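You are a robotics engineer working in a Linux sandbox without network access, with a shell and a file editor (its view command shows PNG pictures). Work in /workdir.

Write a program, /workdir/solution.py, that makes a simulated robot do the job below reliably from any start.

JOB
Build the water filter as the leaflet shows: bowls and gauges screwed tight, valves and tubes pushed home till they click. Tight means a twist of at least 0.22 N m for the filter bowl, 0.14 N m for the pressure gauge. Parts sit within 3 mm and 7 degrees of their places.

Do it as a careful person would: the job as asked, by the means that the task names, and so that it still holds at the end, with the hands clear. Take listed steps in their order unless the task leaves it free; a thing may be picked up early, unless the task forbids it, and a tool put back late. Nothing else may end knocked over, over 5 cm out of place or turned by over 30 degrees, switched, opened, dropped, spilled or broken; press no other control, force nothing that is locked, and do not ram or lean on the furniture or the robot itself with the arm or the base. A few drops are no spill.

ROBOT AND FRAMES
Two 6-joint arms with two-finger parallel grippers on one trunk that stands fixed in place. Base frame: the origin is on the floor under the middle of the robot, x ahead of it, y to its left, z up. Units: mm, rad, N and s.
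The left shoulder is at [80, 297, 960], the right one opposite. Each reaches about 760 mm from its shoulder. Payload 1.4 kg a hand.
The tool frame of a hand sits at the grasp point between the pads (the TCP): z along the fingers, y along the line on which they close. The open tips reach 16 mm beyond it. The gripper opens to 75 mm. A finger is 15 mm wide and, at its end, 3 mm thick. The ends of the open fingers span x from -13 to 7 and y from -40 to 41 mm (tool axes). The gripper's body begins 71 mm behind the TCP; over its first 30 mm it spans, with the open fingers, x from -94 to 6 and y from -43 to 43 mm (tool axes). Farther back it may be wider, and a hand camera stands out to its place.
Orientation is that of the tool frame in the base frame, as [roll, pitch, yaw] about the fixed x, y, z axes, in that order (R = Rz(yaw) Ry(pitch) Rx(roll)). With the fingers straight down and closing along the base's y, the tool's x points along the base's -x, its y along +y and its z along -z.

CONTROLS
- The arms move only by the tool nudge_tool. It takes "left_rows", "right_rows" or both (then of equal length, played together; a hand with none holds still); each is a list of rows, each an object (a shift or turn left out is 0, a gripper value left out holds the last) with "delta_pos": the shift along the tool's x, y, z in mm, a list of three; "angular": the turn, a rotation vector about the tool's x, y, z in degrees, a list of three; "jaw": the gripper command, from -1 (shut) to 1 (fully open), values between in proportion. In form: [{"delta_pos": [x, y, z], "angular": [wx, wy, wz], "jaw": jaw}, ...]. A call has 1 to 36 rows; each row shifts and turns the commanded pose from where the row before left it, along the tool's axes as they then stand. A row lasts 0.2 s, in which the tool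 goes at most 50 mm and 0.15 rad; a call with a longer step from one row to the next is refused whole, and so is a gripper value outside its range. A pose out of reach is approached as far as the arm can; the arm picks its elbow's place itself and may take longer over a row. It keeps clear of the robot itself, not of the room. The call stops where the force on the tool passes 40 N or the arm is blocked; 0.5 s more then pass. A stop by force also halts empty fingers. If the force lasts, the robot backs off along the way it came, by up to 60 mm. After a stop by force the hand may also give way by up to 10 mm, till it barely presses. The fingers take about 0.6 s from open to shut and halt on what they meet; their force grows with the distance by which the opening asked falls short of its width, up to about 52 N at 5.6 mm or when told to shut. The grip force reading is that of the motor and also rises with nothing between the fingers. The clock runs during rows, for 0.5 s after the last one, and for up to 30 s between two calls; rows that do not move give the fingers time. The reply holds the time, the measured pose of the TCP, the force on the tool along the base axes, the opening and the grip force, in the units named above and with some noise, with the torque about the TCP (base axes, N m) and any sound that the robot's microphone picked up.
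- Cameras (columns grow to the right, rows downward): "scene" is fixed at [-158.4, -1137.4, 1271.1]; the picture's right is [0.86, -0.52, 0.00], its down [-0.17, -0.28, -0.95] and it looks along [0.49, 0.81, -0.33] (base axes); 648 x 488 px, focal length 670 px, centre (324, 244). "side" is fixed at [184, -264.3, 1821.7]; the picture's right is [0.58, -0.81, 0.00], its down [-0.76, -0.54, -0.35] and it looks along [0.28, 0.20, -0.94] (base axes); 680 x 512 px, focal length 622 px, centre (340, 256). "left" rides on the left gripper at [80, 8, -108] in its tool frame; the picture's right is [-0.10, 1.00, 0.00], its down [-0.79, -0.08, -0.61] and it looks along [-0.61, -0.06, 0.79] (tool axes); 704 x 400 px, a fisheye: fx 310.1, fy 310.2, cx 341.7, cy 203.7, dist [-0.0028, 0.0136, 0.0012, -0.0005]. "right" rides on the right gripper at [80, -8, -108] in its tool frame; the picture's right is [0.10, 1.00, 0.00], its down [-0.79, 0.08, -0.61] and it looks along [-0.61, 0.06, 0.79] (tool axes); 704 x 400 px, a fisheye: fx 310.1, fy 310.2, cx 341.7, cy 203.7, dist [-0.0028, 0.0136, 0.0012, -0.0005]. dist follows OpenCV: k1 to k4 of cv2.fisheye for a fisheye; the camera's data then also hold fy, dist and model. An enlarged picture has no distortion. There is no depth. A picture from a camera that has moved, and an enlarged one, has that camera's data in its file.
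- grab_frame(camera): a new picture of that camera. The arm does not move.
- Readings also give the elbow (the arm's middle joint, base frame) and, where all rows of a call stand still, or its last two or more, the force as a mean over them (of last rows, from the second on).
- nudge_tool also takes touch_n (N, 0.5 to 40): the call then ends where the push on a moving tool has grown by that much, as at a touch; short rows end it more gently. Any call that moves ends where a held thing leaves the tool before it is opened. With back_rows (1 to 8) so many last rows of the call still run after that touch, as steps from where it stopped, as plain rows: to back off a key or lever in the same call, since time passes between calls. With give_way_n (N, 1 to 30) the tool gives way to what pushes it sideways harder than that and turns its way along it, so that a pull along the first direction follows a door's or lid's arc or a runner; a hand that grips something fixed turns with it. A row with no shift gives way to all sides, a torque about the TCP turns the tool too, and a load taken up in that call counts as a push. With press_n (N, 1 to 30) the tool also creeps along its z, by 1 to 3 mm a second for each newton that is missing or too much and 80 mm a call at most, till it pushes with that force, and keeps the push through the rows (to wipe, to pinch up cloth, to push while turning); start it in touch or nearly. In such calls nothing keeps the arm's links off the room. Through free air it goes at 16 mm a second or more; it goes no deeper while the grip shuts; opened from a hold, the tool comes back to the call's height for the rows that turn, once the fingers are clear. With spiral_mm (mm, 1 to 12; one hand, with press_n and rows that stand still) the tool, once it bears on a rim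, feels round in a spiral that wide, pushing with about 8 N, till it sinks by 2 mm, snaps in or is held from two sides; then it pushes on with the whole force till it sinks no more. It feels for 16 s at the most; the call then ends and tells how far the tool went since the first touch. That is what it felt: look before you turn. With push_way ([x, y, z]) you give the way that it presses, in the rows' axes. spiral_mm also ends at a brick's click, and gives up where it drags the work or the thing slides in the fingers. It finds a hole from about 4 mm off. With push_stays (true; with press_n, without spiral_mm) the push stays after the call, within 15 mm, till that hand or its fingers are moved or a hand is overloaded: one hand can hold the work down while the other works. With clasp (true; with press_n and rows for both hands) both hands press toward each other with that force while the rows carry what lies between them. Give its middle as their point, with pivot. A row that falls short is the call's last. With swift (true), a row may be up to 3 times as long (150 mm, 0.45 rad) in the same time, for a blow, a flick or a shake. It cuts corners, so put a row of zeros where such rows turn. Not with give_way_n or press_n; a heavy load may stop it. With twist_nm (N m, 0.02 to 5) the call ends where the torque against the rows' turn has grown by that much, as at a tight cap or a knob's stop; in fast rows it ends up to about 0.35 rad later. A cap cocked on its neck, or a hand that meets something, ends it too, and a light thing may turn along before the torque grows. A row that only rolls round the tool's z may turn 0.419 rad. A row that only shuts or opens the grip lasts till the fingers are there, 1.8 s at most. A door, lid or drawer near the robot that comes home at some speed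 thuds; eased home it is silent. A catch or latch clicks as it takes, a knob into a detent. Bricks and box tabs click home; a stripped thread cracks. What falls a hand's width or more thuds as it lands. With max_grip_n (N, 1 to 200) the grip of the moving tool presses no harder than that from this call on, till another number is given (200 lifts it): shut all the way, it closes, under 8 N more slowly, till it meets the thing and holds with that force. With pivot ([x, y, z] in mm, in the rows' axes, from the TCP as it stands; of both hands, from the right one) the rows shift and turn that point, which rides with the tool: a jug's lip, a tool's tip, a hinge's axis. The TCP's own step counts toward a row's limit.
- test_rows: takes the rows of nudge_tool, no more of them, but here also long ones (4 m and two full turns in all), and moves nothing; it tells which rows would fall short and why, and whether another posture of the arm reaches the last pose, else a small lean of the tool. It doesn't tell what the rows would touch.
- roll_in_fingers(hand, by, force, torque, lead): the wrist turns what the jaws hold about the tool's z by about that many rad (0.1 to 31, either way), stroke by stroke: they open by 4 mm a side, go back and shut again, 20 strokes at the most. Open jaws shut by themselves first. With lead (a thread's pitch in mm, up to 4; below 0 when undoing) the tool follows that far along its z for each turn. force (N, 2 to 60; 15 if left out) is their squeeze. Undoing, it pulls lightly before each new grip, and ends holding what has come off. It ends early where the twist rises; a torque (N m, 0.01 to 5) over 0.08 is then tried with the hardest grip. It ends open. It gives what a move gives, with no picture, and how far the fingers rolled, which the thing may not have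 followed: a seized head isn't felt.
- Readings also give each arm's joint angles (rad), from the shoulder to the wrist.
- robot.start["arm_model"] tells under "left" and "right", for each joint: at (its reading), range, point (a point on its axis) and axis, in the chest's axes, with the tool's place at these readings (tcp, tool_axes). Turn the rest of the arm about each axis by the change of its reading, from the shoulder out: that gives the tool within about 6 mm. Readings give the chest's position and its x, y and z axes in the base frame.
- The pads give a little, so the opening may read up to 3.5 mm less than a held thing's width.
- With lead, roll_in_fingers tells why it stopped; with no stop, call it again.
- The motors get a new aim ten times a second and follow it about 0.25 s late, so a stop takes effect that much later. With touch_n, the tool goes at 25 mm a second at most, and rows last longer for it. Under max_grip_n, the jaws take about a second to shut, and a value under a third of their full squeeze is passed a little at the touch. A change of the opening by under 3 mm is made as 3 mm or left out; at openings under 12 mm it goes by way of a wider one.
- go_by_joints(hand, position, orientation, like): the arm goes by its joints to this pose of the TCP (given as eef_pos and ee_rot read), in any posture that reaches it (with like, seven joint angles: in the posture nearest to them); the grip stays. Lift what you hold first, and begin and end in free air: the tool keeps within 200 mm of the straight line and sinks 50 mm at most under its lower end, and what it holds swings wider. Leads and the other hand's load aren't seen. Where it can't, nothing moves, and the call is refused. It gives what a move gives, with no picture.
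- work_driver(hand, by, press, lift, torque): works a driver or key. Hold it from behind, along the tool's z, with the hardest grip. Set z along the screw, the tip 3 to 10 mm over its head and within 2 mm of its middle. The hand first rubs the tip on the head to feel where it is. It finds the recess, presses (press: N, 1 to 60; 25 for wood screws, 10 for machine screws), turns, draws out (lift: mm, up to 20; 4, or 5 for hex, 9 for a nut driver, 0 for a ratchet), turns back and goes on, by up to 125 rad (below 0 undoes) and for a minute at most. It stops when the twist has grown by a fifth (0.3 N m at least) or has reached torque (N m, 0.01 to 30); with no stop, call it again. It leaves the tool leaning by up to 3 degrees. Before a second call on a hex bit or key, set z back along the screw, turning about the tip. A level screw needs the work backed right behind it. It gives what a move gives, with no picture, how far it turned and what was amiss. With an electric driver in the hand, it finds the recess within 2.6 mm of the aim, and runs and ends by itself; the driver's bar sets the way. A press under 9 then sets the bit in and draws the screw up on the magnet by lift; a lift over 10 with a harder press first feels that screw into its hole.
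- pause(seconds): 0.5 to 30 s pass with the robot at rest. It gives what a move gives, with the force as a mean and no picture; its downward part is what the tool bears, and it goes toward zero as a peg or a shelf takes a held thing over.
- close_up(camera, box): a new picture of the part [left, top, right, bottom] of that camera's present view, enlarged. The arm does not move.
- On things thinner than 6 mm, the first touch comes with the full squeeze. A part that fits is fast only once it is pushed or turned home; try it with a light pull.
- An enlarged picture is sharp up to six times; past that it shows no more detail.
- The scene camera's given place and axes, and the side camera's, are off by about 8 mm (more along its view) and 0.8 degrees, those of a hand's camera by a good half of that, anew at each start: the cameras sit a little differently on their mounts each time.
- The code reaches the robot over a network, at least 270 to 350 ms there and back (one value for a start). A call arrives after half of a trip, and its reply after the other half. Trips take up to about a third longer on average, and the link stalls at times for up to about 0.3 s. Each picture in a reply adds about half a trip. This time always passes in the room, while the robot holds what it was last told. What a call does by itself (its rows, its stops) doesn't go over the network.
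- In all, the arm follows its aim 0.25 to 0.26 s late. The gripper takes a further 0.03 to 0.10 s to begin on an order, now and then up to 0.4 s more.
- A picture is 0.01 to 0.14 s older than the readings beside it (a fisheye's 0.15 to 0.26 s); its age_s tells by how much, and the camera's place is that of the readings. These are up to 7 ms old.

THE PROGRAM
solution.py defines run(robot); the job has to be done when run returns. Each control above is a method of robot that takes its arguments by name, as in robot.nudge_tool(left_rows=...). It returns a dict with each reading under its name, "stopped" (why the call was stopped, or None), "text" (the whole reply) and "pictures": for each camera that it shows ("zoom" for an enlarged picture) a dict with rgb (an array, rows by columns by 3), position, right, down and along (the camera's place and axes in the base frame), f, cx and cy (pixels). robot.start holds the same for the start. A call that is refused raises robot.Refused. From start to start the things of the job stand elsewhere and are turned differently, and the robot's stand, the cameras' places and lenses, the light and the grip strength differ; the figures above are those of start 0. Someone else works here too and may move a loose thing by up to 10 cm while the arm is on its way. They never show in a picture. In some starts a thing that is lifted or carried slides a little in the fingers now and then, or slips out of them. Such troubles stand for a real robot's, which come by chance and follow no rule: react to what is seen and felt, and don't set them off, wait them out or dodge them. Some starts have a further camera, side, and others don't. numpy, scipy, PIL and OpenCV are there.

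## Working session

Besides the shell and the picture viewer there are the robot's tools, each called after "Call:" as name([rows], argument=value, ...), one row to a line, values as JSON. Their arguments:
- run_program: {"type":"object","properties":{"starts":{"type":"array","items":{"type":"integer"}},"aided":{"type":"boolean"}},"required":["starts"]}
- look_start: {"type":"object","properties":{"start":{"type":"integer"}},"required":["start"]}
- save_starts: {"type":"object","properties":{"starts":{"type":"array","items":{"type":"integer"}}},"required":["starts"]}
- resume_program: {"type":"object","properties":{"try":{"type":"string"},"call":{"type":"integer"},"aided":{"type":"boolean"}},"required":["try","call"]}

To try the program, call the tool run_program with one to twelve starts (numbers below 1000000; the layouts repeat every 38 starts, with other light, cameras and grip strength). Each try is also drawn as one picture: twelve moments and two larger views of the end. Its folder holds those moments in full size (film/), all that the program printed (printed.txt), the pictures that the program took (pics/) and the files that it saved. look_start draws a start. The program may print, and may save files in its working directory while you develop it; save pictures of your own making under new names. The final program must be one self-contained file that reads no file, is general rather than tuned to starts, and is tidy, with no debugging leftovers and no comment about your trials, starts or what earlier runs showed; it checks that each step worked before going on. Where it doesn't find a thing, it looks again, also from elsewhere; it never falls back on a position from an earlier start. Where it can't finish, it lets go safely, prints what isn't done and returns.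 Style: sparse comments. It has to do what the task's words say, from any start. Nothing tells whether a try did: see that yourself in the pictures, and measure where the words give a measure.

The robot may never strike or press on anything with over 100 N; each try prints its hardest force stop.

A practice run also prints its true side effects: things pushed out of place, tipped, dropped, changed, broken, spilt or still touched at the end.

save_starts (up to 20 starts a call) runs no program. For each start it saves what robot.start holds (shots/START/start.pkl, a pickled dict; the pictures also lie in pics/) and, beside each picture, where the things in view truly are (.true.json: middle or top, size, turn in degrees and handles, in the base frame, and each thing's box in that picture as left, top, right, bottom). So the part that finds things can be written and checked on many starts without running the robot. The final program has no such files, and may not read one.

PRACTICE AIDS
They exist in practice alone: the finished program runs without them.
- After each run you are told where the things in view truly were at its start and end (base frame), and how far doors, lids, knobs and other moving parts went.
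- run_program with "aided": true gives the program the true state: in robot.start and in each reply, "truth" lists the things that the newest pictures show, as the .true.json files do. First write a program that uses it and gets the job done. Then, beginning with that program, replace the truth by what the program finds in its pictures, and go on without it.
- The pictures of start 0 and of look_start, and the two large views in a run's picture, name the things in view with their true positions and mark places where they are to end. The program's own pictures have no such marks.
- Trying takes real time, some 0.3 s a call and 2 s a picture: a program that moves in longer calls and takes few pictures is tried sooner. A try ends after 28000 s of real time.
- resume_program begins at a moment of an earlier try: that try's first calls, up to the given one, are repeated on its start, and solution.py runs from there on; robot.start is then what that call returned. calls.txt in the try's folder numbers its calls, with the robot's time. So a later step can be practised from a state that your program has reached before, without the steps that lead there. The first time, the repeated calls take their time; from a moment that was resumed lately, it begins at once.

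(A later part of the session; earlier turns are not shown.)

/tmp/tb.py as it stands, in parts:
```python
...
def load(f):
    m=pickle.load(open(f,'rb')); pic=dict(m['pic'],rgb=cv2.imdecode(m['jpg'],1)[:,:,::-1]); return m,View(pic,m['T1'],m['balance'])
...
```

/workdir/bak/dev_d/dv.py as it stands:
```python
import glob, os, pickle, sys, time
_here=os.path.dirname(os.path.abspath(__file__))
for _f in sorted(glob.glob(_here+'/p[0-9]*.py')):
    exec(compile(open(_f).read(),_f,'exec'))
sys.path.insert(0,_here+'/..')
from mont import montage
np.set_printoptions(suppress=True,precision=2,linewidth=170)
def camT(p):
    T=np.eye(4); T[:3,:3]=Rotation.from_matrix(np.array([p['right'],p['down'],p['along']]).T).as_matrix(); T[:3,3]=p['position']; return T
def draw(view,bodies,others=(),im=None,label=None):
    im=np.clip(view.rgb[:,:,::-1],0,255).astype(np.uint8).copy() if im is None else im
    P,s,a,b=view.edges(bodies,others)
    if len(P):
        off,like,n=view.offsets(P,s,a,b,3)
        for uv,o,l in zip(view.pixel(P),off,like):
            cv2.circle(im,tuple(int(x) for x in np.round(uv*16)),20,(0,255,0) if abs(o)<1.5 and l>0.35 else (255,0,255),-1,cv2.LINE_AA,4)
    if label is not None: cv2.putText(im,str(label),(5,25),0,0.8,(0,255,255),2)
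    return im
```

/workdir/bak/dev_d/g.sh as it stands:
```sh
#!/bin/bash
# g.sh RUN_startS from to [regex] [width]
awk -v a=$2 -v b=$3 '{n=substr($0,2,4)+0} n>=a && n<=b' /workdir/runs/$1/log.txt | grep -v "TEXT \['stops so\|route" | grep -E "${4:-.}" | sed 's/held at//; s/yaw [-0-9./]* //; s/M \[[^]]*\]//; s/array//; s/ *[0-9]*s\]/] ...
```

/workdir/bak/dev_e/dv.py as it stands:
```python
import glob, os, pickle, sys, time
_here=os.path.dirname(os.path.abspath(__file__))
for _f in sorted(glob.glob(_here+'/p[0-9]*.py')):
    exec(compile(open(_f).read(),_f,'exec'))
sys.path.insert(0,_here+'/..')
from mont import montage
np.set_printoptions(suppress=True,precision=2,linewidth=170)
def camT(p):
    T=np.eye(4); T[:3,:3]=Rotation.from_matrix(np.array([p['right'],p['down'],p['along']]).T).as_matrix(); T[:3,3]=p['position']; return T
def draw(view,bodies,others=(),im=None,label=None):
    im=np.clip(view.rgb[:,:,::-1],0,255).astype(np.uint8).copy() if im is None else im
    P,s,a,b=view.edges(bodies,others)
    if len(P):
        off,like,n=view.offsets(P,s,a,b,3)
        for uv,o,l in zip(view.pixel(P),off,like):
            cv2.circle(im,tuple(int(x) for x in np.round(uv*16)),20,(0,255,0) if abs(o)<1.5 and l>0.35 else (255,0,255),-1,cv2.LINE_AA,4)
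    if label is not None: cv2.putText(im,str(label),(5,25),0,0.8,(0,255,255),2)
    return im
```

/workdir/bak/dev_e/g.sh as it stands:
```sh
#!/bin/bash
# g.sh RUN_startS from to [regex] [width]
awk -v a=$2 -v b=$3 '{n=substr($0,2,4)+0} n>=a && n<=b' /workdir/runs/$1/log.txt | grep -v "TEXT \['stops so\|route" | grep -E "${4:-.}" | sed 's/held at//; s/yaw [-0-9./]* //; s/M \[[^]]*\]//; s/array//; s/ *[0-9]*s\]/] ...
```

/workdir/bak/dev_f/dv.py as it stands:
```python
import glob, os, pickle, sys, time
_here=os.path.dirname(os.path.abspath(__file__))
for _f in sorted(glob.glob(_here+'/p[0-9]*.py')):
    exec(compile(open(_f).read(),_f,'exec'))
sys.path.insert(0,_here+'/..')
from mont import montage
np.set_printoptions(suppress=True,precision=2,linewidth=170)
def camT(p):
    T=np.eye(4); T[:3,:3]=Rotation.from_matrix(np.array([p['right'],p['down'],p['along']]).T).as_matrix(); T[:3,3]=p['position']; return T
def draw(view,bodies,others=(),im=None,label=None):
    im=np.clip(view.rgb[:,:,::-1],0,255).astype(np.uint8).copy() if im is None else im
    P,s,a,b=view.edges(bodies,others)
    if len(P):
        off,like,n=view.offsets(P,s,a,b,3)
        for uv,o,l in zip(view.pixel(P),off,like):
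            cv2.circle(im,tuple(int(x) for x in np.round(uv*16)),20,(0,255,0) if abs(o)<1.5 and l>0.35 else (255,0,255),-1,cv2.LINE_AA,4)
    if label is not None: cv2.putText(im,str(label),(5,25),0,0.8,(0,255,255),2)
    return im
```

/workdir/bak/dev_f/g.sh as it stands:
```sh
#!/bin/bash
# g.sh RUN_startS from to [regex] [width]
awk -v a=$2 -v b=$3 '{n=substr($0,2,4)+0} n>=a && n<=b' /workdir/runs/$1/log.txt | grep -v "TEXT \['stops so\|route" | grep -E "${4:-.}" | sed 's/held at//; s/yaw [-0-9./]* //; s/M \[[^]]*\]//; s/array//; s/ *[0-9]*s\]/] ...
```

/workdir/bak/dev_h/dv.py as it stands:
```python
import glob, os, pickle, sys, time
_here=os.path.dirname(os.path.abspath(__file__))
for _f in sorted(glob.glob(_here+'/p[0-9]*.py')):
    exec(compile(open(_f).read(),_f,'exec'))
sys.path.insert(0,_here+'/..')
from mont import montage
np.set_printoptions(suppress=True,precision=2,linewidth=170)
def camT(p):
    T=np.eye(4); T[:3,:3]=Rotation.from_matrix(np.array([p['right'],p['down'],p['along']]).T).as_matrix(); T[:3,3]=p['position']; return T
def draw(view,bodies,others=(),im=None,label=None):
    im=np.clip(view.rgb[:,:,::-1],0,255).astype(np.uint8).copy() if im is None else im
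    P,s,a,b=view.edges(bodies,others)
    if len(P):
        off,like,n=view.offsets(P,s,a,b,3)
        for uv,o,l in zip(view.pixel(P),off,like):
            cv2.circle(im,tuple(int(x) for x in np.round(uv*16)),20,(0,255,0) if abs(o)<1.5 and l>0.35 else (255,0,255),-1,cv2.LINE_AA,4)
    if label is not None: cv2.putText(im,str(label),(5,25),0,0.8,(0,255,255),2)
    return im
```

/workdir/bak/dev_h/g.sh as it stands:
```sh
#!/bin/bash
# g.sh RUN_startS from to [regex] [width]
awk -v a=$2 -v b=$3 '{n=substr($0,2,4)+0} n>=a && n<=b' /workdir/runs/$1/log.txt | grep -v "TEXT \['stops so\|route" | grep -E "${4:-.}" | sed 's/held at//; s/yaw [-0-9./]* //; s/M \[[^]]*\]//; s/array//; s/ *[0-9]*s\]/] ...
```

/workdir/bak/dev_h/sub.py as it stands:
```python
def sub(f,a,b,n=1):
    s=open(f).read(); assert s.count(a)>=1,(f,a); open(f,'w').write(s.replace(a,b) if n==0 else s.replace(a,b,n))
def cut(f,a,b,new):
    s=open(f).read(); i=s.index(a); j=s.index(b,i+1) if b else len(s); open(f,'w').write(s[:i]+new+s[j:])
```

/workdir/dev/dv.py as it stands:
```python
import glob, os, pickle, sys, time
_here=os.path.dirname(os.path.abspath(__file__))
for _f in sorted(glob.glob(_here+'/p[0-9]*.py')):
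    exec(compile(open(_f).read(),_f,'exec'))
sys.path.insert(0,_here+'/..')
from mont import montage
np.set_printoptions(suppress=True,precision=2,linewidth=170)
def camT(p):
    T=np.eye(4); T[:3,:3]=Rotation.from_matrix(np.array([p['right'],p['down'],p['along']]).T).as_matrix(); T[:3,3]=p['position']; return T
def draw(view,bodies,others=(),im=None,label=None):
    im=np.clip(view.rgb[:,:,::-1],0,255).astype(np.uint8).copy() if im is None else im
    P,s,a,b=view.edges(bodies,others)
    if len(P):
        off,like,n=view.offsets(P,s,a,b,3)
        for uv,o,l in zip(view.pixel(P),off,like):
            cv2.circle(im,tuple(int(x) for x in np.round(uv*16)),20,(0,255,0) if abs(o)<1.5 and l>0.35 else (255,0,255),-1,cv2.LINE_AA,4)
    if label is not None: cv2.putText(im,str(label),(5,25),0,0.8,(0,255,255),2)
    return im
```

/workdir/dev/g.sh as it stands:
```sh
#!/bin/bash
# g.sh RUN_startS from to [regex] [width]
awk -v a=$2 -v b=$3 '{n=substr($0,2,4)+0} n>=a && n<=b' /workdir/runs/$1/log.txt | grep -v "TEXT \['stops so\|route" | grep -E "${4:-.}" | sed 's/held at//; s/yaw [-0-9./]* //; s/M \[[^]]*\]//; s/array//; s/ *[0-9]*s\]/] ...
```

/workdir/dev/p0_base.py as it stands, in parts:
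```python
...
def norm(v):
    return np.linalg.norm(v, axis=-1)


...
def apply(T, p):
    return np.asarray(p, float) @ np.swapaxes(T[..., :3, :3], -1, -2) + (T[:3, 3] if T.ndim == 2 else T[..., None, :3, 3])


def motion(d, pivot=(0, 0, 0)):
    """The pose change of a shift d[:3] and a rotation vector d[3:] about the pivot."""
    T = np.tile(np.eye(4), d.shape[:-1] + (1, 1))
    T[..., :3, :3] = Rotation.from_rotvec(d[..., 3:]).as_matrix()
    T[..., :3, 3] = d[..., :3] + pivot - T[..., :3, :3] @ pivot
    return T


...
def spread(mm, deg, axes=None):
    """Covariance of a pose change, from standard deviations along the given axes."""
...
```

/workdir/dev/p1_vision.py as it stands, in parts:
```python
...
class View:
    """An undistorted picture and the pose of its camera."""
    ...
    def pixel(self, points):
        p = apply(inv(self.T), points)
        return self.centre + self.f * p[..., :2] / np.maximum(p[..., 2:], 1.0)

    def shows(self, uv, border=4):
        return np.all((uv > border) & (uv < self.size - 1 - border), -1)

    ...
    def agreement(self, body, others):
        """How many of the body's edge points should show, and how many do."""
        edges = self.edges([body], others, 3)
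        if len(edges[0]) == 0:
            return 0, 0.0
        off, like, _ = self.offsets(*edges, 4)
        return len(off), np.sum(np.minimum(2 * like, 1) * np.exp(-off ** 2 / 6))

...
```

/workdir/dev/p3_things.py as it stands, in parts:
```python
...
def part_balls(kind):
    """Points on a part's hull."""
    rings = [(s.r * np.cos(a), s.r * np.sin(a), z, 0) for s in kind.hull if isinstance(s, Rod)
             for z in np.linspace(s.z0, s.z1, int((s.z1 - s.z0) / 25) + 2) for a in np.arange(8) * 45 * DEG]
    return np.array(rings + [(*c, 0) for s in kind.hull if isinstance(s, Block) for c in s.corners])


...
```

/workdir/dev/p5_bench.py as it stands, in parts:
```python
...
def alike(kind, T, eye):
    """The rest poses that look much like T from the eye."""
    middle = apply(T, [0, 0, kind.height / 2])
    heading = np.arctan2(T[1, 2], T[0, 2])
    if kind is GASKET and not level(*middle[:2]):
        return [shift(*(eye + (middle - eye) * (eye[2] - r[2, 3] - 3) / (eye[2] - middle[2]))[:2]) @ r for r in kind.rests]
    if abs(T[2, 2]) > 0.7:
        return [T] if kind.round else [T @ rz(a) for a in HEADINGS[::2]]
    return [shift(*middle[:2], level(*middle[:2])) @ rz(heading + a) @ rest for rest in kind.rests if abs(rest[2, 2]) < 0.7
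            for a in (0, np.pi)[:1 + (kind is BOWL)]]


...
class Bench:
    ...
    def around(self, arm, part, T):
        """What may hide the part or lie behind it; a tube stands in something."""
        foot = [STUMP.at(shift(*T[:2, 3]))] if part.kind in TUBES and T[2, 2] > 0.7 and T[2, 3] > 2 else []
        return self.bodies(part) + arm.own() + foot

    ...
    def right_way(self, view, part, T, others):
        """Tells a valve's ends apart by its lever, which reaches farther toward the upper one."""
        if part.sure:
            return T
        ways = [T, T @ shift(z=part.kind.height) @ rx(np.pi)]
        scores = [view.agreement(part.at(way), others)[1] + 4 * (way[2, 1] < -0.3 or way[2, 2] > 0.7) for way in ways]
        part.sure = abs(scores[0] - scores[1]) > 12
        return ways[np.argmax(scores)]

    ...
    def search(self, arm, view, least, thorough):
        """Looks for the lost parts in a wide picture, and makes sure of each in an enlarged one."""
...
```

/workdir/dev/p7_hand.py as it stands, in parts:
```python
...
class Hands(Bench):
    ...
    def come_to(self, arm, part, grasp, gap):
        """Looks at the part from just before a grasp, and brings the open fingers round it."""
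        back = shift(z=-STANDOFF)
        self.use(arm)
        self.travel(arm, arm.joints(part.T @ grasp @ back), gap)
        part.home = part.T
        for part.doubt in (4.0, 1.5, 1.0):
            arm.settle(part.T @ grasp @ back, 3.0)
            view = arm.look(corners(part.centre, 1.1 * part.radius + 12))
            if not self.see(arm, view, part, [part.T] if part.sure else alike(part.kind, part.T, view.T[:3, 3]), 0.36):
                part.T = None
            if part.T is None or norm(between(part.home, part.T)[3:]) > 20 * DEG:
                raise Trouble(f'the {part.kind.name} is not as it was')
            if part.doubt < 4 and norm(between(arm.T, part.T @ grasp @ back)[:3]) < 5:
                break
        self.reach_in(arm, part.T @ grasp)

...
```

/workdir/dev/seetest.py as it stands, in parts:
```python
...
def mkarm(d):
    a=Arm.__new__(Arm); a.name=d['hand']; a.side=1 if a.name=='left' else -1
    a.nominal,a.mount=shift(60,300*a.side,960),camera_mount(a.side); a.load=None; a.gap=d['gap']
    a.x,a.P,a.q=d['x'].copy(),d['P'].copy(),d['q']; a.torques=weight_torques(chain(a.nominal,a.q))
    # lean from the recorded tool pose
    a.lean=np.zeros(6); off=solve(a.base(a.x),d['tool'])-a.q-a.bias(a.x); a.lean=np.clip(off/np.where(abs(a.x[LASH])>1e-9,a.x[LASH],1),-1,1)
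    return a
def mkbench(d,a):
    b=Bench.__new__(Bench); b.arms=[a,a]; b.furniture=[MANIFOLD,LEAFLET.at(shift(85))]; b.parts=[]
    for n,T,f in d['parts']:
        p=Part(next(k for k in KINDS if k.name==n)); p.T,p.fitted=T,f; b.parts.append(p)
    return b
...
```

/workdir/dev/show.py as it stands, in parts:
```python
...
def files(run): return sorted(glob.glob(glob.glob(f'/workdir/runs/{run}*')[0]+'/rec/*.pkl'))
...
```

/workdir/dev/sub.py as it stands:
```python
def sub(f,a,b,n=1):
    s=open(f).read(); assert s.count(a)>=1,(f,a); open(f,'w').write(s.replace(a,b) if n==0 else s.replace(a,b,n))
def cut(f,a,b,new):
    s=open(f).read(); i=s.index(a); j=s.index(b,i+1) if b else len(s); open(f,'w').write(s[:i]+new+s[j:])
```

```bash
cd /workdir; for d in runs/065*; do echo $d; grep -E "entered|^.{14}check" $d/log.txt | grep entered | awk '{printf "%s%s ", substr($(NF-2),1,3), $(NF-1)} END{print ""}'; done; bash dev/g.sh 065_start56 1080 1270 "see |plan|TROUBLE|put|grip F" 150 | grep -v "see_held\|gauge\|tube"
```

```text
runs/065_start50
gas9 gas11 gas8 car7 car6 car6 bow9 bow10 bow8 gau9 gau50 val8 val6 tub6 tub8 
runs/065_start51
gas8 gas15 gas11 car5 car7 car6 bow9 bow9 bow9 gau7 gau7 val6 val6 tub58 tub6 
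runs/065_start52
gas9 gas8 gas21 car7 car7 car8 bow9 bow10 bow9 gau67 gau6 val7 val7 tub7 tub6 
runs/065_start53
gas15 gas8 gas10 car6 car7 car30 bow11 bow12 bow9 gau7 gau7 val8 val7 tub32 tub6 
runs/065_start54
gas9 gas8 gas8 car6 car7 car6 bow11 bow9 bow10 gau6 gau6 val6 val8 tub6 tub19 
runs/065_start55
gas11 gas9 gas8 car6 car6 car6 bow9 bow9 bow10 gau6 gau7 val6 val7 tub7 tub6 
runs/065_start56
gas8 gas35 gas8 car6 car8 car6 bow8 bow9 bow8 gau6 gau6 val6 val6 tub47 tub6 
runs/065_start57
gas8 gas8 car6 car6 car6 bow10 bow9 bow9 gau7 gau6 val6 val6 tub6 tub7 
runs/065_start58
gas8 gas8 gas7 car5 car6 car8 bow8 bow9 bow9 gau20 gau6 val8 val6 tub8 tub6 
runs/065_start59
gas22 gas16 gas8 car6 car6 car17 bow9 bow8 bow9 gau7 gau20 val6 val7 tub6 tub6 
[1081] plan inlet valve at [134. 314. 8.] c12.6 left h42 t-50 300 rest [-60. 320. 0.] 1 1.3s
[1084] see inlet valve True (([136.7, 316.5, 7.9]), 'err [ 1.7 -0.5 0.9] tilt 89.2/90')
[1084] plan inlet valve at [137. 317. 8.] c10.1 left h42 t-55 315 rest [-60. 370. 0.] 1 29.7s
[1086] see inlet valve True (([126.5, 325.9, 8. ]), 'err [ 1.6 -1. 1.1] tilt 90.4/90')
[1086] TROUBLE Trouble the inlet valve is not as it was
[1090] see inlet valve True (([126.5, 324.9, 7.8]), 'err [ 1.6 -2. 0.9] tilt 90.4/90')
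[1092] see inlet valve True (([126.7, 326.7, 7.6]), 'err [ 1.8 -0.2 0.6] tilt 90.6/90')
[1095] see inlet valve True (([126.9, 327.2, 7.5]), 'err [2.1 0.3 0.5] tilt 90.5/90')
[1104] grip F [-7.1 0.5 2.1] gap 24.8 grip 21.6
[1113] see inlet valve True (([ -4.8, 348.3, 8.7]), 'err [ 1. -1.8 1.9] tilt 90.3/90')
[1113] plan inlet valve at [ -5. 348. 9.] c10.2 left h8 t110 120 rest [-130. 344. 13.] 0 4.9s
[1115] see inlet valve True (([ -4.9, 348.2, 8.4]), 'err [ 0.9 -1.9 1.6] tilt 90.3/90')
[1115] plan inlet valve at [ -5. 348. 8.] c10.2 left h8 t110 120 rest [-130. 344. 13.] 0 5.0s
[1117] see inlet valve True (([ -5.3, 348.5, 8.3]), 'err [ 0.6 -1.7 1.3] tilt 90.5/90')
[1118] see inlet valve True (([ -5.4, 348.4, 8.4]), 'err [ 0.4 -1.7 1.4] tilt 90.5/90')
[1123] grip F [-6. 0.6 1.8] gap 24.8 grip 60.0
[1134] put inlet valve [-124. 319.1 8.9]
[1134] plan inlet valve at [-124. 319. 9.] c6.1 left h42 t60 120 rest [-20. 320. 0.] 1 3.6s
[1136] see inlet valve True (([-119.2, 320.1, 8.8]), 'err [-8.2 0.5 1.9] tilt 90.0/90')
[1136] plan inlet valve at [-119. 320. 9.] c6.1 left h42 t60 120 rest [-20. 320. 0.] 1 2.3s
[1138] see inlet valve True (([-118.7, 320.7, 9.1]), 'err [-7.7 1.1 2.2] tilt 90.3/90')
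[1139] see inlet valve True (([-118.6, 320.7, 9.1]), 'err [-7.6 1. 2.3] tilt 90.3/90')
[1144] grip F [ 0.1 -1.5 -0.4] gap 25.0 grip 60.1
[1154] put inlet valve [-16.4 329.2 24.5]
[1154] plan inlet valve at [-16. 329. 24.] c3.3 left h42 t20 30 seat 1.3s
[1156] see inlet valve True (([-17.1, 329.1, 24.3]), 'err [-1.1 -3.1 -0.2] tilt 0.2/0')
[1156] plan inlet valve at [-17. 329. 24.] c3.3 left h42 t20 30 seat 0.9s
[1159] see inlet valve True (([-17. , 328.5, 24. ]), 'err [-0.8 -3.6 -0.4] tilt 0.4/0')
[1160] see inlet valve True (([-17. , 328.6, 24.2]), 'err [-0.7 -3.5 -0.3] tilt 0.4/0')
[1164] grip F [4. 0.3 4.8] gap 24.7 grip 59.6
[1186] see outlet valve True (([-202.6, -413.3, 9.2]), 'err [-1.6 2.8 2.2] tilt 89.7/90')
[1189] see outlet valve True (([-202.4, -412.9, 10. ]), 'err [-1.4 3.1 3. ] tilt 89.6/90')
[1190] see outlet valve True (([-202.4, -413. , 10. ]), 'err [-1.5 3. 3. ] tilt 89.6/90')
[1194] grip F [-3.3 2.3 2.4] gap 25.2 grip 21.3
[1203] see outlet valve True (([-114.3, -494.1, 9.1]), 'err [-0.9 1.8 2.1] tilt 89.8/90')
[1203] plan outlet valve at [-114. -494. 9.] c5.9 right h42 t-40 300 rest [-140. -280. 0.] 1 4.9s
[1205] see outlet valve True (([-114.8, -493.9, 8.9]), 'err [-1.3 2.1 1.9] tilt 89.8/90')
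[1205] plan outlet valve at [-115. -494. 9.] c5.9 right h42 t-40 300 rest [-100. -280. 0.] 1 3.1s
[1207] see outlet valve True (([-115.3, -493.2, 8.6]), 'err [-1.8 2.7 1.6] tilt 89.4/90')
[1208] see outlet valve True (([-115.4, -493.2, 8.6]), 'err [-2. 2.8 1.6] tilt 89.4/90')
[1213] grip F [-3.1 2.1 3.8] gap 24.8 grip 60.2
[1217] TROUBLE Trouble the outlet valve slipped out of the fingers
[1222] see outlet valve True (([ -60.5, -246.9, 8.7]), 'err [ 0.6 0.6 -4.3] tilt 90.1/90')
[1222] plan outlet valve at [ -60. -247. 9.] c6.1 right h42 t-50 300 rest [-140. -180. 0.] 1 3.7s
[1224] see outlet valve True (([ -61.5, -247.6, 8.6]), 'err [-0.4 -0.1 -4.3] tilt 90.0/90')
[1224] plan outlet valve at [ -61. -248. 9.] c6.1 right h42 t-50 300 rest [-140. -180. 0.] 1 5.1s
[1226] see outlet valve True (([ -49.4, -240.5, 8.3]), 'err [-0.6 -0. -4.7] tilt 90.5/90')
[1226] TROUBLE Trouble the outlet valve is not as it was
[1229] plan outlet valve at [ -49. -241. 8.] c13.0 right h8 t250 300 rest [-118. -259. 13.] 0 10.9s
[1231] see outlet valve True (([ -48.2, -240.2, 8.3]), 'err [ 0.7 0.2 -4.6] tilt 90.6/90')
[1231] plan outlet valve at [ -48. -240. 8.] c13.2 right h8 t130 120 rest [-130. 196. 13.] 0 7.3s
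[1233] see outlet valve True (([ -49.6, -240.6, 8.1]), 'err [-0.7 -0.1 -4.8] tilt 90.4/90')
[1234] see outlet valve True (([ -49.3, -240.6, 8.5]), 'err [-0.4 -0.1 -4.5] tilt 90.4/90')
[1240] grip F [-4.4 -1.1 1.1] gap 24.8 grip 59.2
[1252] put outlet valve [-134.1 225. 8.9]
[1252] plan outlet valve at [-134. 225. 9.] c6.2 left h42 t55 120 rest [-140. -180. 0.] 1 1.8s
[1255] see outlet valve False 
[1255] plan outlet valve at [-134. 225. 9.] c6.2 left h42 t55 120 rest [-140. -180. 0.] 1 1.2s
[1259] see outlet valve True (([-96.9, 220.5, 9.1]), 'err [-7.9 -0.8 2.2] tilt 90.0/90')
[1259] TROUBLE Trouble the outlet valve is not as it was
[1261] plan outlet valve at [-97. 221. 9.] c9.2 left h42 t60 135 rest [-180. -230. 0.] 1 50.5s
[1263] see outlet valve True (([-96.8, 221.4, 9.2]), 'err [-7.7 0. 2.4] tilt 90.0/90')
[1263] plan outlet valve at [-97. 221. 9.] c9.2 left h42 t60 135 rest [-180. -230. 0.] 1 46.5s
[1265] see outlet valve True (([-95.7, 222.7, 9.2]), 'err [-6.6 1.4 2.5] tilt 90.2/90')
[1266] see outlet valve True (([-95.6, 222.7, 9.3]), 'err [-6.5 1.3 2.6] tilt 90.3/90')
```

```bash
cd /workdir; grep -E "limit at (110|241|72|5[0-9]) N" runs/0[4-6]*/log.txt | cut -c1-60,120-150; bash dev/g.sh 065_start53 1000 1400 "inlet valve|grip F|see_held" 150 | sed -n '/plan inlet valve/,/check inlet valve/p' | head -40; python3 dev/show.py 065_start56 4 0.55 1222 1224 1233 1234 1242 1259 1265 1136
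```

```text
runs/042_start39/log.txt:[1042  1758s]    STOP nudge_tool sts limit at 50 N (the readings a
runs/042_start39/log.txt:[1042  1758s]    TEXT ['stops so fa the force on the tool passed i
runs/047_start39/log.txt:[ 104   247s]    STOP nudge_tool sts limit at 52 N (the readings a
runs/047_start39/log.txt:[ 107   252s]    STOP nudge_tool sts limit at 241 N (the readings 
runs/047_start39/log.txt:[ 109   253s]    STOP nudge_tool sts limit at 53 N (the readings a
runs/047_start39/log.txt:[ 110   257s]    STOP nudge_tool sts limit at 72 N (the readings a
runs/047_start39/log.txt:[ 112   259s]    STOP nudge_tool sts limit at 110 N (the readings 
[1110] plan inlet valve at [-73. 160. 9.] c10.5 left h8 t110 120 rest [-130. 396. 13.] 0 6.6s
[1113] see inlet valve True (([-72.8, 159.8, 8.9]), 'err [-2.1 -0.3 -0. ] tilt 90.3/90')
[1113] plan inlet valve at [-73. 160. 9.] c10.6 left h8 t110 120 rest [-130. 396. 13.] 0 13.4s
[1115] see inlet valve True (([-73.7, 158.7, 9. ]), 'err [-3.1 -1.4 0.1] tilt 90.2/90')
[1116] see inlet valve True (([-73.8, 158.7, 9. ]), 'err [-3.1 -1.3 0.1] tilt 90.2/90')
[1121] grip F [-3.5 1.4 2.8] gap 24.8 grip 51.2
[1123] see_held 0.6772486772486772 [-90.7 173.2 40.1] lean [ 29. -49.4] err [-2.6 -0.5 1.7] tilt 88.7/88
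[1123] see_held 0.6772486772486772 [-90.7 173. 39.9] lean [ 29. -49.4] err [-2.5 -0.7 1.5] tilt 88.6/88
[1126] see_held 0.6390532544378699 [-126.6 390.7 40.1] lean [ 1.2 57.3] err [2.9 0.7 0.7] tilt 91.0/91
[1126] see_held 0.6428571428571429 [-126.6 390.7 40.1] lean [ 1.2 57.3] err [2.9 0.7 0.7] tilt 91.0/91
[1133] put inlet valve [-136.7 421.7 8.9]
[1133] plan inlet valve at [-137. 422. 9.] c6.2 left h42 t55 120 rest [-60. 320. 0.] 1 0.7s
[1135] see inlet valve True (([-142.8, 421.7, 8.7]), 'err [3.2 0.3 1.8] tilt 90.0/90')
[1135] plan inlet valve at [-143. 422. 9.] c6.2 left h42 t55 120 rest [-60. 320. 0.] 1 0.8s
[1137] see inlet valve True (([-143.8, 421.2, 8.7]), 'err [ 2.2 -0.2 1.7] tilt 90.0/90')
[1137] plan inlet valve at [-144. 421. 9.] c6.2 left h42 t55 120 rest [-60. 320. 0.] 1 2.3s
[1139] see inlet valve True (([-143.8, 422.3, 9. ]), 'err [2.3 0.8 1.9] tilt 90.0/90')
[1140] see inlet valve True (([-143.7, 422.2, 8.9]), 'err [2.4 0.7 1.9] tilt 89.9/90')
[1145] grip F [1.5 1.2 0.2] gap 24.8 grip 50.7
[1147] see_held 0.9539748953974896 [-139.2 394.8 41.1] lean [ 0.6 57.3] err [3.1 0.8 1.9] tilt 90.5/91
[1149] see_held 0.9012345679012346 [-63.3 316.9 27.9] lean [0.6 1.2] err [ 1.9 -2.6 -2.1] tilt 1.3/1
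[1154] put inlet valve [-63.6 325.8 24.5]
[1154] plan inlet valve at [-64. 326. 24.] c3.4 left h42 t25 330 seat 0.8s
[1156] see inlet valve True (([-64. , 325.1, 24.4]), 'err [ 2.1 -2.9 -0.1] tilt 0.1/0')
[1156] plan inlet valve at [-64. 325. 24.] c3.4 left h42 t25 330 seat 0.5s
[1159] see inlet valve True (([-63.2, 324.4, 24.2]), 'err [ 2.9 -3.6 -0.3] tilt 0.4/0')
[1160] see inlet valve True (([-63.1, 324.4, 24.1]), 'err [ 2.9 -3.7 -0.4] tilt 0.4/0')
[1164] grip F [4.3 0. 4.5] gap 24.8 grip 50.8
[1166] see_held 0.795 [-63.7 317.3 24.5] lean [ 1.7 -0.1] err [ 2.1 -3.8 -0.5] tilt 1.7/1
[1166] see_held 0.7551020408163265 [-63.7 314.2 20.3] lean [ 1. -3.3] err [ 1.7 -8.2 -4.7] tilt 3.4/1
[1168] see_held 0.8905472636815921 [-35.4 147.7 68.6] lean [0.4 0.2] err [ 4.8 -0.2 -0.4] tilt 0.5/0
[1168] see_held 0.8905472636815921 [-35.4 147.8 68.6] lean [0.4 0.2] err [ 4.8 -0.2 -0.4] tilt 0.5/0
[1170] see_held 0.891566265060241 [-36. 148.8 56.9] lean [ 0.5 -0.2] err [ 4.3 -0.3 -0.1] tilt 0.6/0
[1175] see_held 0.872093023255814 [-33.1 148. 39.2] lean [ 0.1 -0.4] err [ 4. -0.2 0.2] tilt 0.4/1
[1175] entered inlet valve 8 calls
[1185] check inlet valve True [0. 0. 0. 0. 0. 0.] TRUE [-37. 148. 58.] tilt 0 want [-32.7 148. 58. ]
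```

View /tmp/m.png

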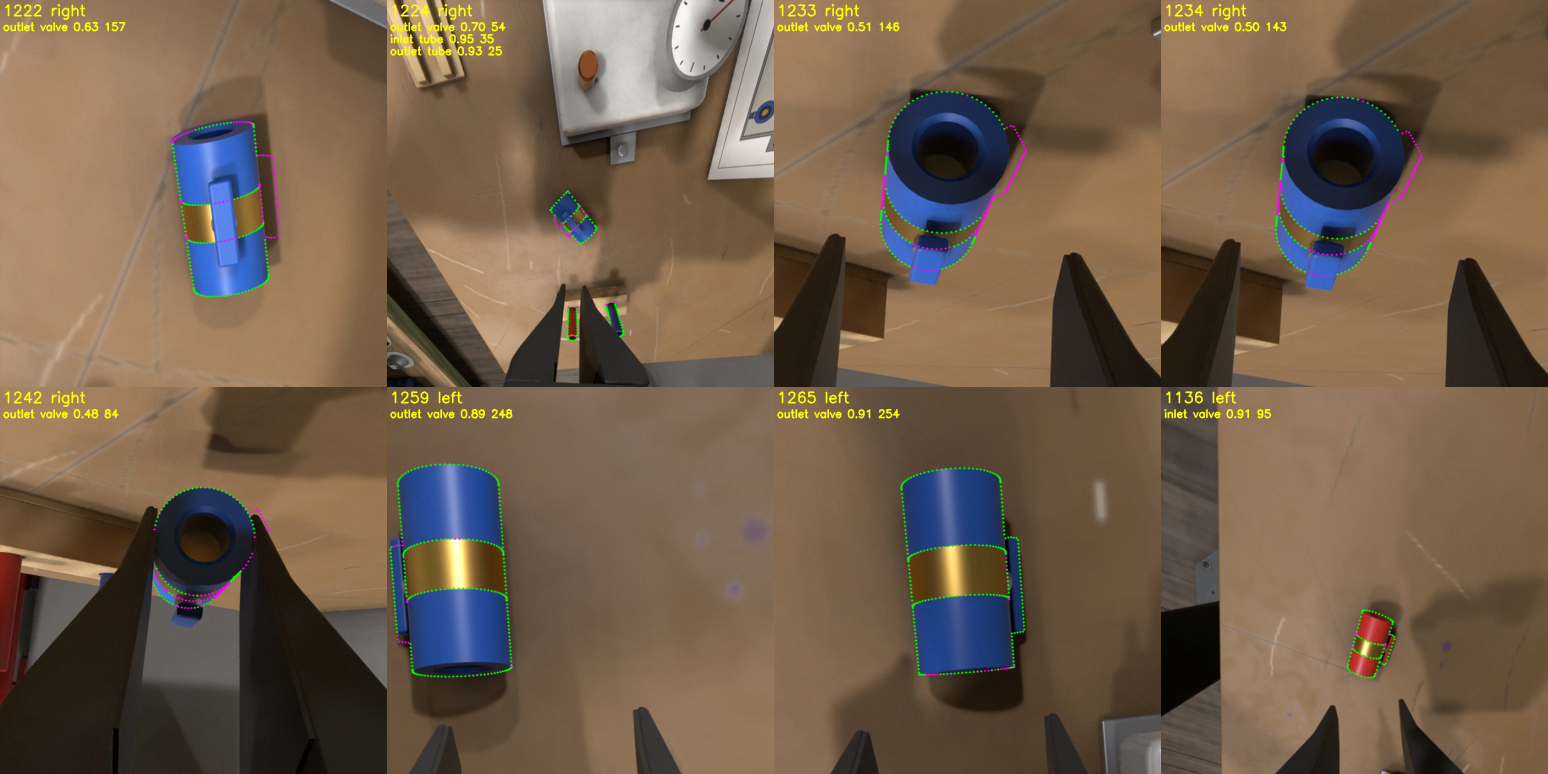

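```bash
cd /workdir/dev; cat > vt1.py <<'F'
from seetest import *
import multiprocessing
def one(job):
    run,n,name=job
    fs=files(run); k=[i for i,f in enumerate(fs) if int(f[-8:-4])==n]
    if not k or k[0]+1>=len(fs): return
    d=load(fs[k[0]]); nx=pickle.load(open(fs[k[0]+1],'rb'))
    T=next((T for nm,T,f in nx['parts'] if nm==name),None)
    if T is None or d['truth'] is None: return
    a=mkarm(d); b=mkbench(d,a); p=next(p for p in b.parts if p.kind.name==name); p.T=T
    v=View(d['pic'],d['T1'],d['balance']); others=b.around(a,p,T)
    if not v.shows(v.pixel(p.centre)): return
    fit=v.fit([p],others,p.centre,spread(1.5,0.7)); T=motion(fit.step,p.centre)@T
    t=time.time(); sc=np.array([v.agreement(p.at(T@rz(h)),others) for h in HEADINGS])
    low=np.array([apply(T@rz(h),part_balls(p.kind)[:,:3])[:,2].min() for h in HEADINGS])
    return run,n,name,v.f/norm(v.T[:3,3]-p.centre),T[2,2],sc,low,fit.share,time.time()-t
if __name__=='__main__':
    jobs=[]
    for run in sorted(glob.glob('/workdir/runs/06[2-5]_*')+glob.glob('/workdir/runs/059_*')):
        for l in open(run+'/log.txt'):
            m=re.search(r'see (\w+ valve) True',l)
            if m: jobs.append((run.split('/')[-1],int(l[1:5]),m[1]))
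    R=[r for r in multiprocessing.Pool(2).map(one,jobs,8) if r]; pickle.dump(R,open('/tmp/vt1.pkl','wb')); print(len(R))
F
time OMP_NUM_THREADS=1 python3 vt1.py; cat > vt2.py <<'F'
import pickle,numpy as np,sys
R=pickle.load(open('/tmp/vt1.pkl','rb')); c=float(sys.argv[1]); G=[]
for run,n,name,s,up,sc,low,share,t in R:
    x=sc[:,1]-c*sc[:,0]; x=np.where(low>low[0]-3,x,-999); k=x.argmax(); near=x[[0,1,-1]].max(); g=(x[k]-near)/s; G.append(g)
    if g>float(sys.argv[2]): print(run,n,name[:3],'px/mm %.1f up %.0f share %.2f'%(s,up,share),'best',k*15,'gain/s %.1f'%g,'gain %.0f'%(x[k]-near))
print(np.mean([r[-1] for r in R]))
F
python3 vt2.py 0.5 1.0
```

```text
585
059_start114 166 inl px/mm 1.1 up -0 share 0.78 best 225 gain/s 13.3 gain 15
059_start114 397 inl px/mm 1.2 up -0 share 0.77 best 225 gain/s 14.1 gain 17
059_start114 677 inl px/mm 1.6 up -0 share 0.74 best 240 gain/s 7.3 gain 11
059_start114 1141 inl px/mm 2.0 up -0 share 0.79 best 225 gain/s 11.2 gain 22
059_start125 730 inl px/mm 1.3 up -0 share 0.89 best 225 gain/s 5.1 gain 6
059_start125 740 inl px/mm 1.1 up 0 share 0.92 best 240 gain/s 5.1 gain 6
059_start125 997 inl px/mm 1.6 up 0 share 0.68 best 225 gain/s 12.1 gain 19
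059_start125 1119 inl px/mm 1.8 up 0 share 0.84 best 225 gain/s 11.4 gain 20
059_start125 1121 inl px/mm 1.6 up 0 share 0.90 best 240 gain/s 5.3 gain 8
059_start125 1349 inl px/mm 1.5 up 0 share 0.80 best 225 gain/s 16.4 gain 24
063_start13 1224 inl px/mm 6.9 up 0 share 0.52 best 75 gain/s 1.7 gain 12
063_start15 61 inl px/mm 1.2 up -0 share 0.78 best 30 gain/s 6.5 gain 8
063_start15 213 inl px/mm 1.0 up -0 share 0.72 best 30 gain/s 3.3 gain 3
063_start15 721 inl px/mm 1.2 up -0 share 0.73 best 30 gain/s 8.7 gain 10
063_start15 1116 inl px/mm 1.4 up -0 share 0.76 best 30 gain/s 2.1 gain 3
063_start15 1118 inl px/mm 7.6 up -0 share 0.70 best 30 gain/s 5.9 gain 45
063_start15 1131 inl px/mm 4.8 up -0 share 0.76 best 30 gain/s 8.0 gain 38
063_start15 1133 inl px/mm 2.0 up -0 share 0.78 best 30 gain/s 4.3 gain 9
063_start15 1135 inl px/mm 7.6 up -0 share 0.71 best 30 gain/s 6.0 gain 46
063_start16 182 inl px/mm 1.0 up 0 share 0.89 best 225 gain/s 3.0 gain 3
063_start16 691 inl px/mm 1.0 up 0 share 0.76 best 225 gain/s 4.6 gain 5
063_start18 44 inl px/mm 3.5 up -0 share 0.78 best 240 gain/s 2.4 gain 8
064_start16 60 inl px/mm 1.3 up 0 share 0.91 best 240 gain/s 6.5 gain 9
064_start18 44 inl px/mm 3.5 up -0 share 0.76 best 225 gain/s 2.1 gain 7
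064_start21 157 out px/mm 7.4 up -0 share 0.72 best 240 gain/s 1.2 gain 9
065_start51 1134 out px/mm 1.2 up 0 share 0.85 best 240 gain/s 7.4 gain 9
065_start51 1164 out px/mm 1.4 up 0 share 0.68 best 240 gain/s 8.5 gain 12
065_start53 62 inl px/mm 1.3 up -0 share 0.81 best 30 gain/s 4.9 gain 6
065_start53 178 inl px/mm 1.1 up -0 share 0.66 best 30 gain/s 1.7 gain 2
065_start53 1113 inl px/mm 1.9 up -0 share 0.77 best 45 gain/s 13.5 gain 25
065_start53 1115 inl px/mm 7.5 up -0 share 0.68 best 30 gain/s 5.2 gain 39
065_start54 1223 inl px/mm 1.4 up 0 share 0.93 best 240 gain/s 5.1 gain 7
065_start55 1246 out px/mm 1.3 up 0 share 0.61 best 240 gain/s 15.0 gain 20
065_start56 195 inl px/mm 1.0 up 0 share 0.77 best 225 gain/s 7.6 gain 7
065_start56 225 inl px/mm 1.0 up 0 share 0.81 best 225 gain/s 8.1 gain 8
065_start56 670 inl px/mm 1.2 up 0 share 0.67 best 225 gain/s 16.0 gain 20
065_start56 1084 inl px/mm 1.6 up 0 share 0.92 best 240 gain/s 6.2 gain 10
065_start56 1222 out px/mm 5.0 up -0 share 0.61 best 120 gain/s 8.4 gain 42
065_start56 1224 out px/mm 1.4 up 0 share 0.70 best 120 gain/s 6.2 gain 9
065_start56 1226 out px/mm 7.2 up -0 share 0.48 best 120 gain/s 1.0 gain 7
065_start56 1231 out px/mm 1.4 up -0 share 0.66 best 120 gain/s 7.2 gain 10
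065_start58 46 inl px/mm 3.8 up 0 share 0.82 best 240 gain/s 1.0 gain 4
065_start59 1169 out px/mm 1.4 up 0 share 0.85 best 240 gain/s 6.0 gain 9
0.11056413528246757
real	1m2.755s
user	1m51.592s
sys	0m7.300s
```

```bash
cd /workdir/dev; python3 - <<'F'
from sub import *
sub('p5_bench.py','''        """Tells a valve's ends apart by its lever, which reaches farther toward the upper one."""
        if part.sure:
            return T
        ways''','''        """Finds a valve's lever, and by it the upper end, toward which it reaches farther."""
        if part.kind.round:
            return T
        ways = T @ rz(HEADINGS)
        (count, found), down = np.transpose([view.agreement(part.at(way), others) for way in ways]), ways[:, 2, 0]
        likely = (3 + 0.025 * count[0]) * ((HEADINGS == 0) + 0.6 * (down > 0.4)) - 999 * (down > 0.65) * (HEADINGS > 0)
        best = np.argmax(found - count / 2 + likely)
        if part.sure and best == 0:
            return T
        T = ways[best]
        ways''')
sub('p5_bench.py','''        return [T] if kind.round else [T @ rz(a) for a in HEADINGS[::2]]''','''        return [T] if kind.round else list(T @ rz(HEADINGS[::4]))''')
sub('p7_hand.py','''[part.T] if part.sure else alike(part.kind, part.T, view.T[:3, 3]), 0.36)''','''[part.T], 0.36)''')
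F
cat > vt3.py <<'F'
import pickle,numpy as np,sys
from dv import *
R=pickle.load(open('/tmp/vt1.pkl','rb'))
for run,n,name,s,up,sc,low,share,t in R:
    count,found=sc.T; down=np.where(abs(up)<.5,np.where(low<low[0]-2,1,np.where(abs(HEADINGS-0)<1e-6,.5,np.where(abs(low-low.max())>0.15,.5,0))),0)
    likely = (3 + 0.025 * count[0]) * ((HEADINGS == 0) + 0.6 * (down > 0.4)) - 999 * (down > 0.65) * (HEADINGS > 0)
    x=found-count/2+likely; k=x.argmax()
    if k: print(run[:3],run[9:],n,name[:3],'s %.1f up %.0f'%(s,up),k*15,'%.0f'%(x[k]-x[0]),end=' | ')
F
python3 vt3.py
```

```text
059 114 166 inl s 1.1 up -0 240 7 | 059 114 397 inl s 1.2 up -0 240 8 | 059 114 677 inl s 1.6 up -0 240 4 | 059 114 1141 inl s 2.0 up -0 210 13 | 059 125 730 inl s 1.3 up -0 240 0 | 059 125 740 inl s 1.1 up 0 240 0 | 059 125 997 inl s 1.6 up 0 240 11 | 059 125 1072 inl s 1.1 up 0 210 3 | 059 125 1119 inl s 1.8 up 0 240 12 | 059 125 1121 inl s 1.6 up 0 240 2 | 059 125 1349 inl s 1.5 up 0 210 17 | 063 13 1220 inl s 2.0 up -0 30 2 | 063 13 1224 inl s 6.9 up 0 75 6 | 063 15 61 inl s 1.2 up -0 30 4 | 063 15 721 inl s 1.2 up -0 30 10 | 063 15 1118 inl s 7.6 up -0 30 45 | 063 15 1131 inl s 4.8 up -0 30 45 | 063 15 1135 inl s 7.6 up -0 30 45 | 064 16 60 inl s 1.3 up 0 240 2 | 065 51 1134 out s 1.2 up 0 240 3 | 065 51 1164 out s 1.4 up 0 240 5 | 065 53 62 inl s 1.3 up -0 30 1 | 065 53 178 inl s 1.1 up -0 30 7 | 065 53 1113 inl s 1.9 up -0 30 25 | 065 53 1115 inl s 7.5 up -0 30 45 | 065 54 1223 inl s 1.4 up 0 240 1 | 065 55 1246 out s 1.3 up 0 240 13 | 065 56 225 inl s 1.0 up 0 240 1 | 065 56 670 inl s 1.2 up 0 210 11 | 065 56 1084 inl s 1.6 up 0 240 3 | 065 56 1222 out s 5.0 up -0 120 36 | 065 56 1224 out s 1.4 up 0 120 2 | 065 56 1231 out s 1.4 up -0 120 4 | 065 59 1169 out s 1.4 up 0 240 2 | 
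```

```bash
cd /workdir/dev; python3 - <<'F'
from sub import *
sub('p5_bench.py',"((HEADINGS == 0) + 0.6 * (down > 0.4))","((HEADINGS == 0) + 1.0 * (down > 0.4))")
F
cd ..; for x in "52 gauge 67" "50 gauge 50" "51 tube 58" "56 tube 47"; do set -- $x; n=$(grep -E "entered .*$2 $3 calls" runs/065_start$1/log.txt | cut -c2-5); echo "== $x $n"; bash dev/g.sh 065_start$1 $((n-$3-8)) $n "see_held|peck|grip F" 125 | sed 's/see_held \(0\.[0-9][0-9]\)[0-9]*/sh \1/; s/ el .*//' | awk 'NR<=9 || NR%3==0' | head -24; done
```

```text
== 52 gauge 67  685
[ 615] grip F [-2.5 0.5 2.6] gap 38.9 grip 54.3
[ 617] sh 0.44 [ 57.6 357.4 24.3] lean [-1.3 -0.9] err [ 0.2 1.1 -0.7] tilt 1.5/1
[ 617] sh 0.44 [ 57.6 357.4 24.3] lean [-1.3 -0.9] err [ 0.2 1.1 -0.7] tilt 1.5/1
[ 619] sh 0.61 [ 29.8 149.5 55.8] lean [-1.1 -1.2] err [ 0.5 -2.9 -1.2] tilt 1.6/3
[ 619] sh 0.60 [ 29.8 149.3 55.8] lean [-1.1 -1.2] err [ 0.5 -3. -1.2] tilt 1.6/3
[ 621] sh 0.60 [ 27.9 146.7 46.5] lean [ 0. -0.2] err [ 0.9 -1.4 -0.5] tilt 0.2/2
[ 622] peck [-1.2 -2.9 5.5 -1.1 0.2 -0.2]
[ 623] peck [-0. -0.4 5.5 -0.4 -0. -0.2]
[ 624] peck [ 1.8 -0.2 5.2 -0.7 -0.4 -0.3]
[ 627] peck [ 1.4 -1.6 5.4 -0.7 -0.2 -0.2]
[ 631] sh 0.59 [ 29.9 148.1 39.8] lean [-0.4 1. ] err [ 0.7 -2.6 -1.2] tilt 1.1/1
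[ 637] sh 0.62 [ 29.9 146.4 50.1] lean [-0.1 0.2] err [ 1.8 -1.6 0.1] tilt 0.2/2
[ 640] peck [-2. 0.7 4.6 -0.5 -0. -0.3]
[ 643] peck [-2.1 0.4 4.4 -0.3 0.1 0.1]
[ 648] sh 0.61 [ 27.9 148.4 56.6] lean [ 0.3 -0.1] err [ 2. -1.6 0.6] tilt 0.4/2
[ 652] peck [-0.8 -1. 5.3 -0.8 0.4 -0. ]
[ 658] sh 0.59 [ 31.4 148. 55.5] lean [-0.6 0.1] err [ 1.2 -1. 0.5] tilt 0.6/2
[ 662] peck [-0.3 -1.5 5.3 -0.4 -0. -0.1]
[ 665] peck [ 0.3 -1.1 5.7 -0.2 -0.1 -0.1]
[ 668] peck [ 1.3 0.4 5.7 -0.2 -0.1 -0.2]
[ 673] sh 0.57 [ 28.3 146.8 54.1] lean [ 0.2 -0. ] err [ 1.3 -2.2 0.1] tilt 0.2/2
[ 677] peck [ 1.6 -2.6 6.3 -0.5 0.1 -0.2]
[ 680] peck [ 0.9 1.9 6. 0.2 -0. 0.2]
[ 683] peck [ 1.7 0.4 2.9 -0. -0.4 -0.4]
== 50 gauge 50  906
[ 852] grip F [-3.7 -8.2 2. ] gap 38.9 grip 56.1
[ 854] sh 0.68 [-134.4 217.5 22.8] lean [ 0.2 -0.4] err [0.6 2.3 0.8] tilt 0.4/1
[ 854] sh 0.68 [-134.2 217.6 22.7] lean [ 0. -0.3] err [0.8 2.5 0.7] tilt 0.3/1
[ 857] sh 0.61 [ 30.7 -148.9 56.8] lean [-0.9 0.6] err [ 0.4 1.3 -0.2] tilt 1.1/2
[ 857] sh 0.60 [ 30.7 -148.9 56.8] lean [-0.9 0.6] err [ 0.4 1.3 -0.2] tilt 1.1/2
[ 859] sh 0.55 [ 30.3 -146.9 48.7] lean [-0.3 -0.1] err [ 0.2 1.1 -0.3] tilt 0.3/2
[ 860] peck [-1.8 2.5 6.1 1.4 0.6 -0.1]
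[ 861] peck [-0.8 -1.1 5.5 0.5 0.5 0.1]
[ 862] peck [-0.1 -0.6 5.9 0.4 0.4 0.3]
[ 865] peck [-1.5 -0.5 5.8 0.5 0.3 0. ]
[ 869] sh 0.50 [ 30.1 -152. 40.1] lean [ 0.3 -0.9] err [ 0.2 1.7 -0.9] tilt 1.0/1
[ 873] sh 0.62 [ 28.7 -149.4 52.7] lean [ 0.6 -0.3] err [-0.1 1.5 -0.3] tilt 0.7/1
[ 876] peck [ 1.4 0.1 6.1 0.5 -0.6 0.2]
[ 879] peck [ 0.8 2. 6.3 0.2 -0.5 0. ]
[ 883] sh 0.50 [ 33. -147.7 40.1] lean [-0.8 -0.7] err [-0.2 2.1 -0.9] tilt 1.1/2
[ 888] sh 0.59 [ 30.6 -147.8 50.7] lean [-0.1 -0.1] err [ 0.5 2.1 -1.3] tilt 0.2/2
[ 891] peck [-0.9 -1.2 6. 0.1 0.1 0. ]
[ 894] peck [ 0.8 0.7 6.3 0.1 -0.2 -0.1]
[ 898] sh 0.53 [ 33. -148.1 41.1] lean [-0.1 -0.5] err [-0. 1.8 -0.9] tilt 0.5/1
[ 902] sh 0.61 [ 27.4 -149.2 52.2] lean [ 0.6 -0.2] err [ 0.6 1.8 -0.8] tilt 0.6/1
[ 906] sh 0.45 [ 28.6 -146.6 36.7] lean [-0.2 -0. ] err [ 0.6 1.4 -1.3] tilt 0.2/2
== 51 tube 58 1316
[1253] grip F [-3.3 1.5 1.2] gap 11.5 grip 51.6
[1255] see_held 0.8 [ -69.5 -363. 29.7] lean [-4.7 -1.9] err [ 1.5 -1.2 -0.9] tilt 5.0/1
[1255] sh 0.82 [ -68.8 -362.9 29. ] lean [-2.9 -1.9] err [ 3.3 -1.2 -1.5] tilt 3.4/1
[1259] sh 0.79 [-33.4 147.7 112.7] lean [-0.1 -0. ] err [ 0.6 0.7 -1.8] tilt 0.2/5
[1259] sh 0.78 [-33.6 147.7 113. ] lean [-0.5 -0.2] err [ 0.1 0.5 -1.5] tilt 0.6/5
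[1261] sh 0.76 [-34.7 146.3 83.7] lean [0.7 0.6] err [ 0.7 -0.3 -1.8] tilt 0.9/6
[1262] peck [-2.4 -0.7 4.3 -0.4 0.3 0.4]
[1264] sh 0.73 [-32.2 150.1 82.5] lean [-0.8 0.1] err [ 0.3 0.1 -2. ] tilt 0.8/5
[1267] sh 0.83 [-34.8 150. 111.3] lean [0.2 0. ] err [ 1.4 0. -1.2] tilt 0.2/6
[1270] peck [-3.6 -3.5 4. -0.4 0.7 -0. ]
[1275] sh 0.73 [-32.1 145.5 112.6] lean [-2. -0.] err [-1.5 0.5 -0.9] tilt 2.0/5
[1280] sh 0.79 [-30.7 148.6 79.1] lean [-0.3 0. ] err [ 0.1 -0.4 -1.4] tilt 0.3/6
[1285] sh 0.80 [-32.7 149.2 90.2] lean [ 0.2 -0.2] err [-0.6 0.1 -1.3] tilt 0.2/6
[1288] peck [-1.1 1. 5. 0.4 0.2 -0. ]
[1293] sh 0.70 [-33.6 147.9 113.5] lean [-0.8 -0.4] err [-1.1 -0.4 -1. ] tilt 0.8/6
[1298] sh 0.63 [-34.3 146.3 80.4] lean [-0.2 -0.2] err [-0.5 -0.8 -1.1] tilt 0.3/6
[1303] sh 0.63 [-33.9 146.8 82.3] lean [0.6 0.4] err [-1.5 -0.9 -1.2] tilt 0.7/7
[1309] sh 0.75 [-31.1 148.6 116.6] lean [-0.3 -0.4] err [-1.3 0.4 -1. ] tilt 0.5/6
[1312] peck [-0.9 0.2 5.4 -0.1 -0. 0.1]
[1316] sh 0.65 [-30.3 149.2 74.1] lean [-0.4 0.6] err [-1.6 -0.5 -1.4] tilt 0.7/7
== 56 tube 47 1382
[1330] grip F [-3.1 0.3 2.2] gap 11.6 grip 60.0
[1332] sh 0.84 [ -72.3 -364.7 32.4] lean [-1.4 -0.3] err [-0.2 -0.9 -0.1] tilt 1.4/0
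[1332] sh 0.72 [ -70.6 -364.5 31.3] lean [-6.1 -0.8] err [-1.5 -1. -1.5] tilt 6.1/0
[1336] sh 0.83 [-32.2 153.1 111.9] lean [-1.2 -2. ] err [ 2.1 0.8 -1.6] tilt 2.3/2
[1336] sh 0.84 [-31.8 153.5 111.3] lean [-0.2 -0.6] err [ 3.1 2.1 -2.2] tilt 0.7/2
[1340] sh 0.86 [-33.7 146.5 86.5] lean [0.3 0.2] err [ 1.5 0.6 -2. ] tilt 0.4/4
[1341] peck [-1.2 -2.5 5.4 -0.2 0.1 0.1]
[1342] peck [-0.4 -2. 5.3 -0.1 -0.2 0. ]
[1343] peck [-1.9 -3.6 5. -0.3 0.1 0. ]
[1348] sh 0.78 [-33. 147.5 110.5] lean [1.9 2.2] err [ 2.2 2.9 -0.1] tilt 2.9/5
[1352] peck [ 0. 0.3 5.7 0.1 -0.3 0.2]
[1358] sh 0.75 [-32.6 150.4 115.6] lean [-0.3 -0.2] err [ 2.2 2.3 -2.9] tilt 0.3/3
[1362] peck [ 1.1 -0.3 5.2 0.1 -0.2 -0. ]
[1368] sh 0.75 [-32.1 148.9 117.3] lean [-0.1 -0. ] err [ 1.8 1.9 -2.2] tilt 0.1/3
[1371] peck [ 1.3 0.5 5.5 0.2 -0.3 0. ]
[1377] sh 0.74 [-33.3 147.2 112.7] lean [0.2 0.6] err [ 2.8 2.6 -0.8] tilt 0.6/3
[1380] peck [ 0.6 -0.1 1. 0.2 -0.2 0.1]
```

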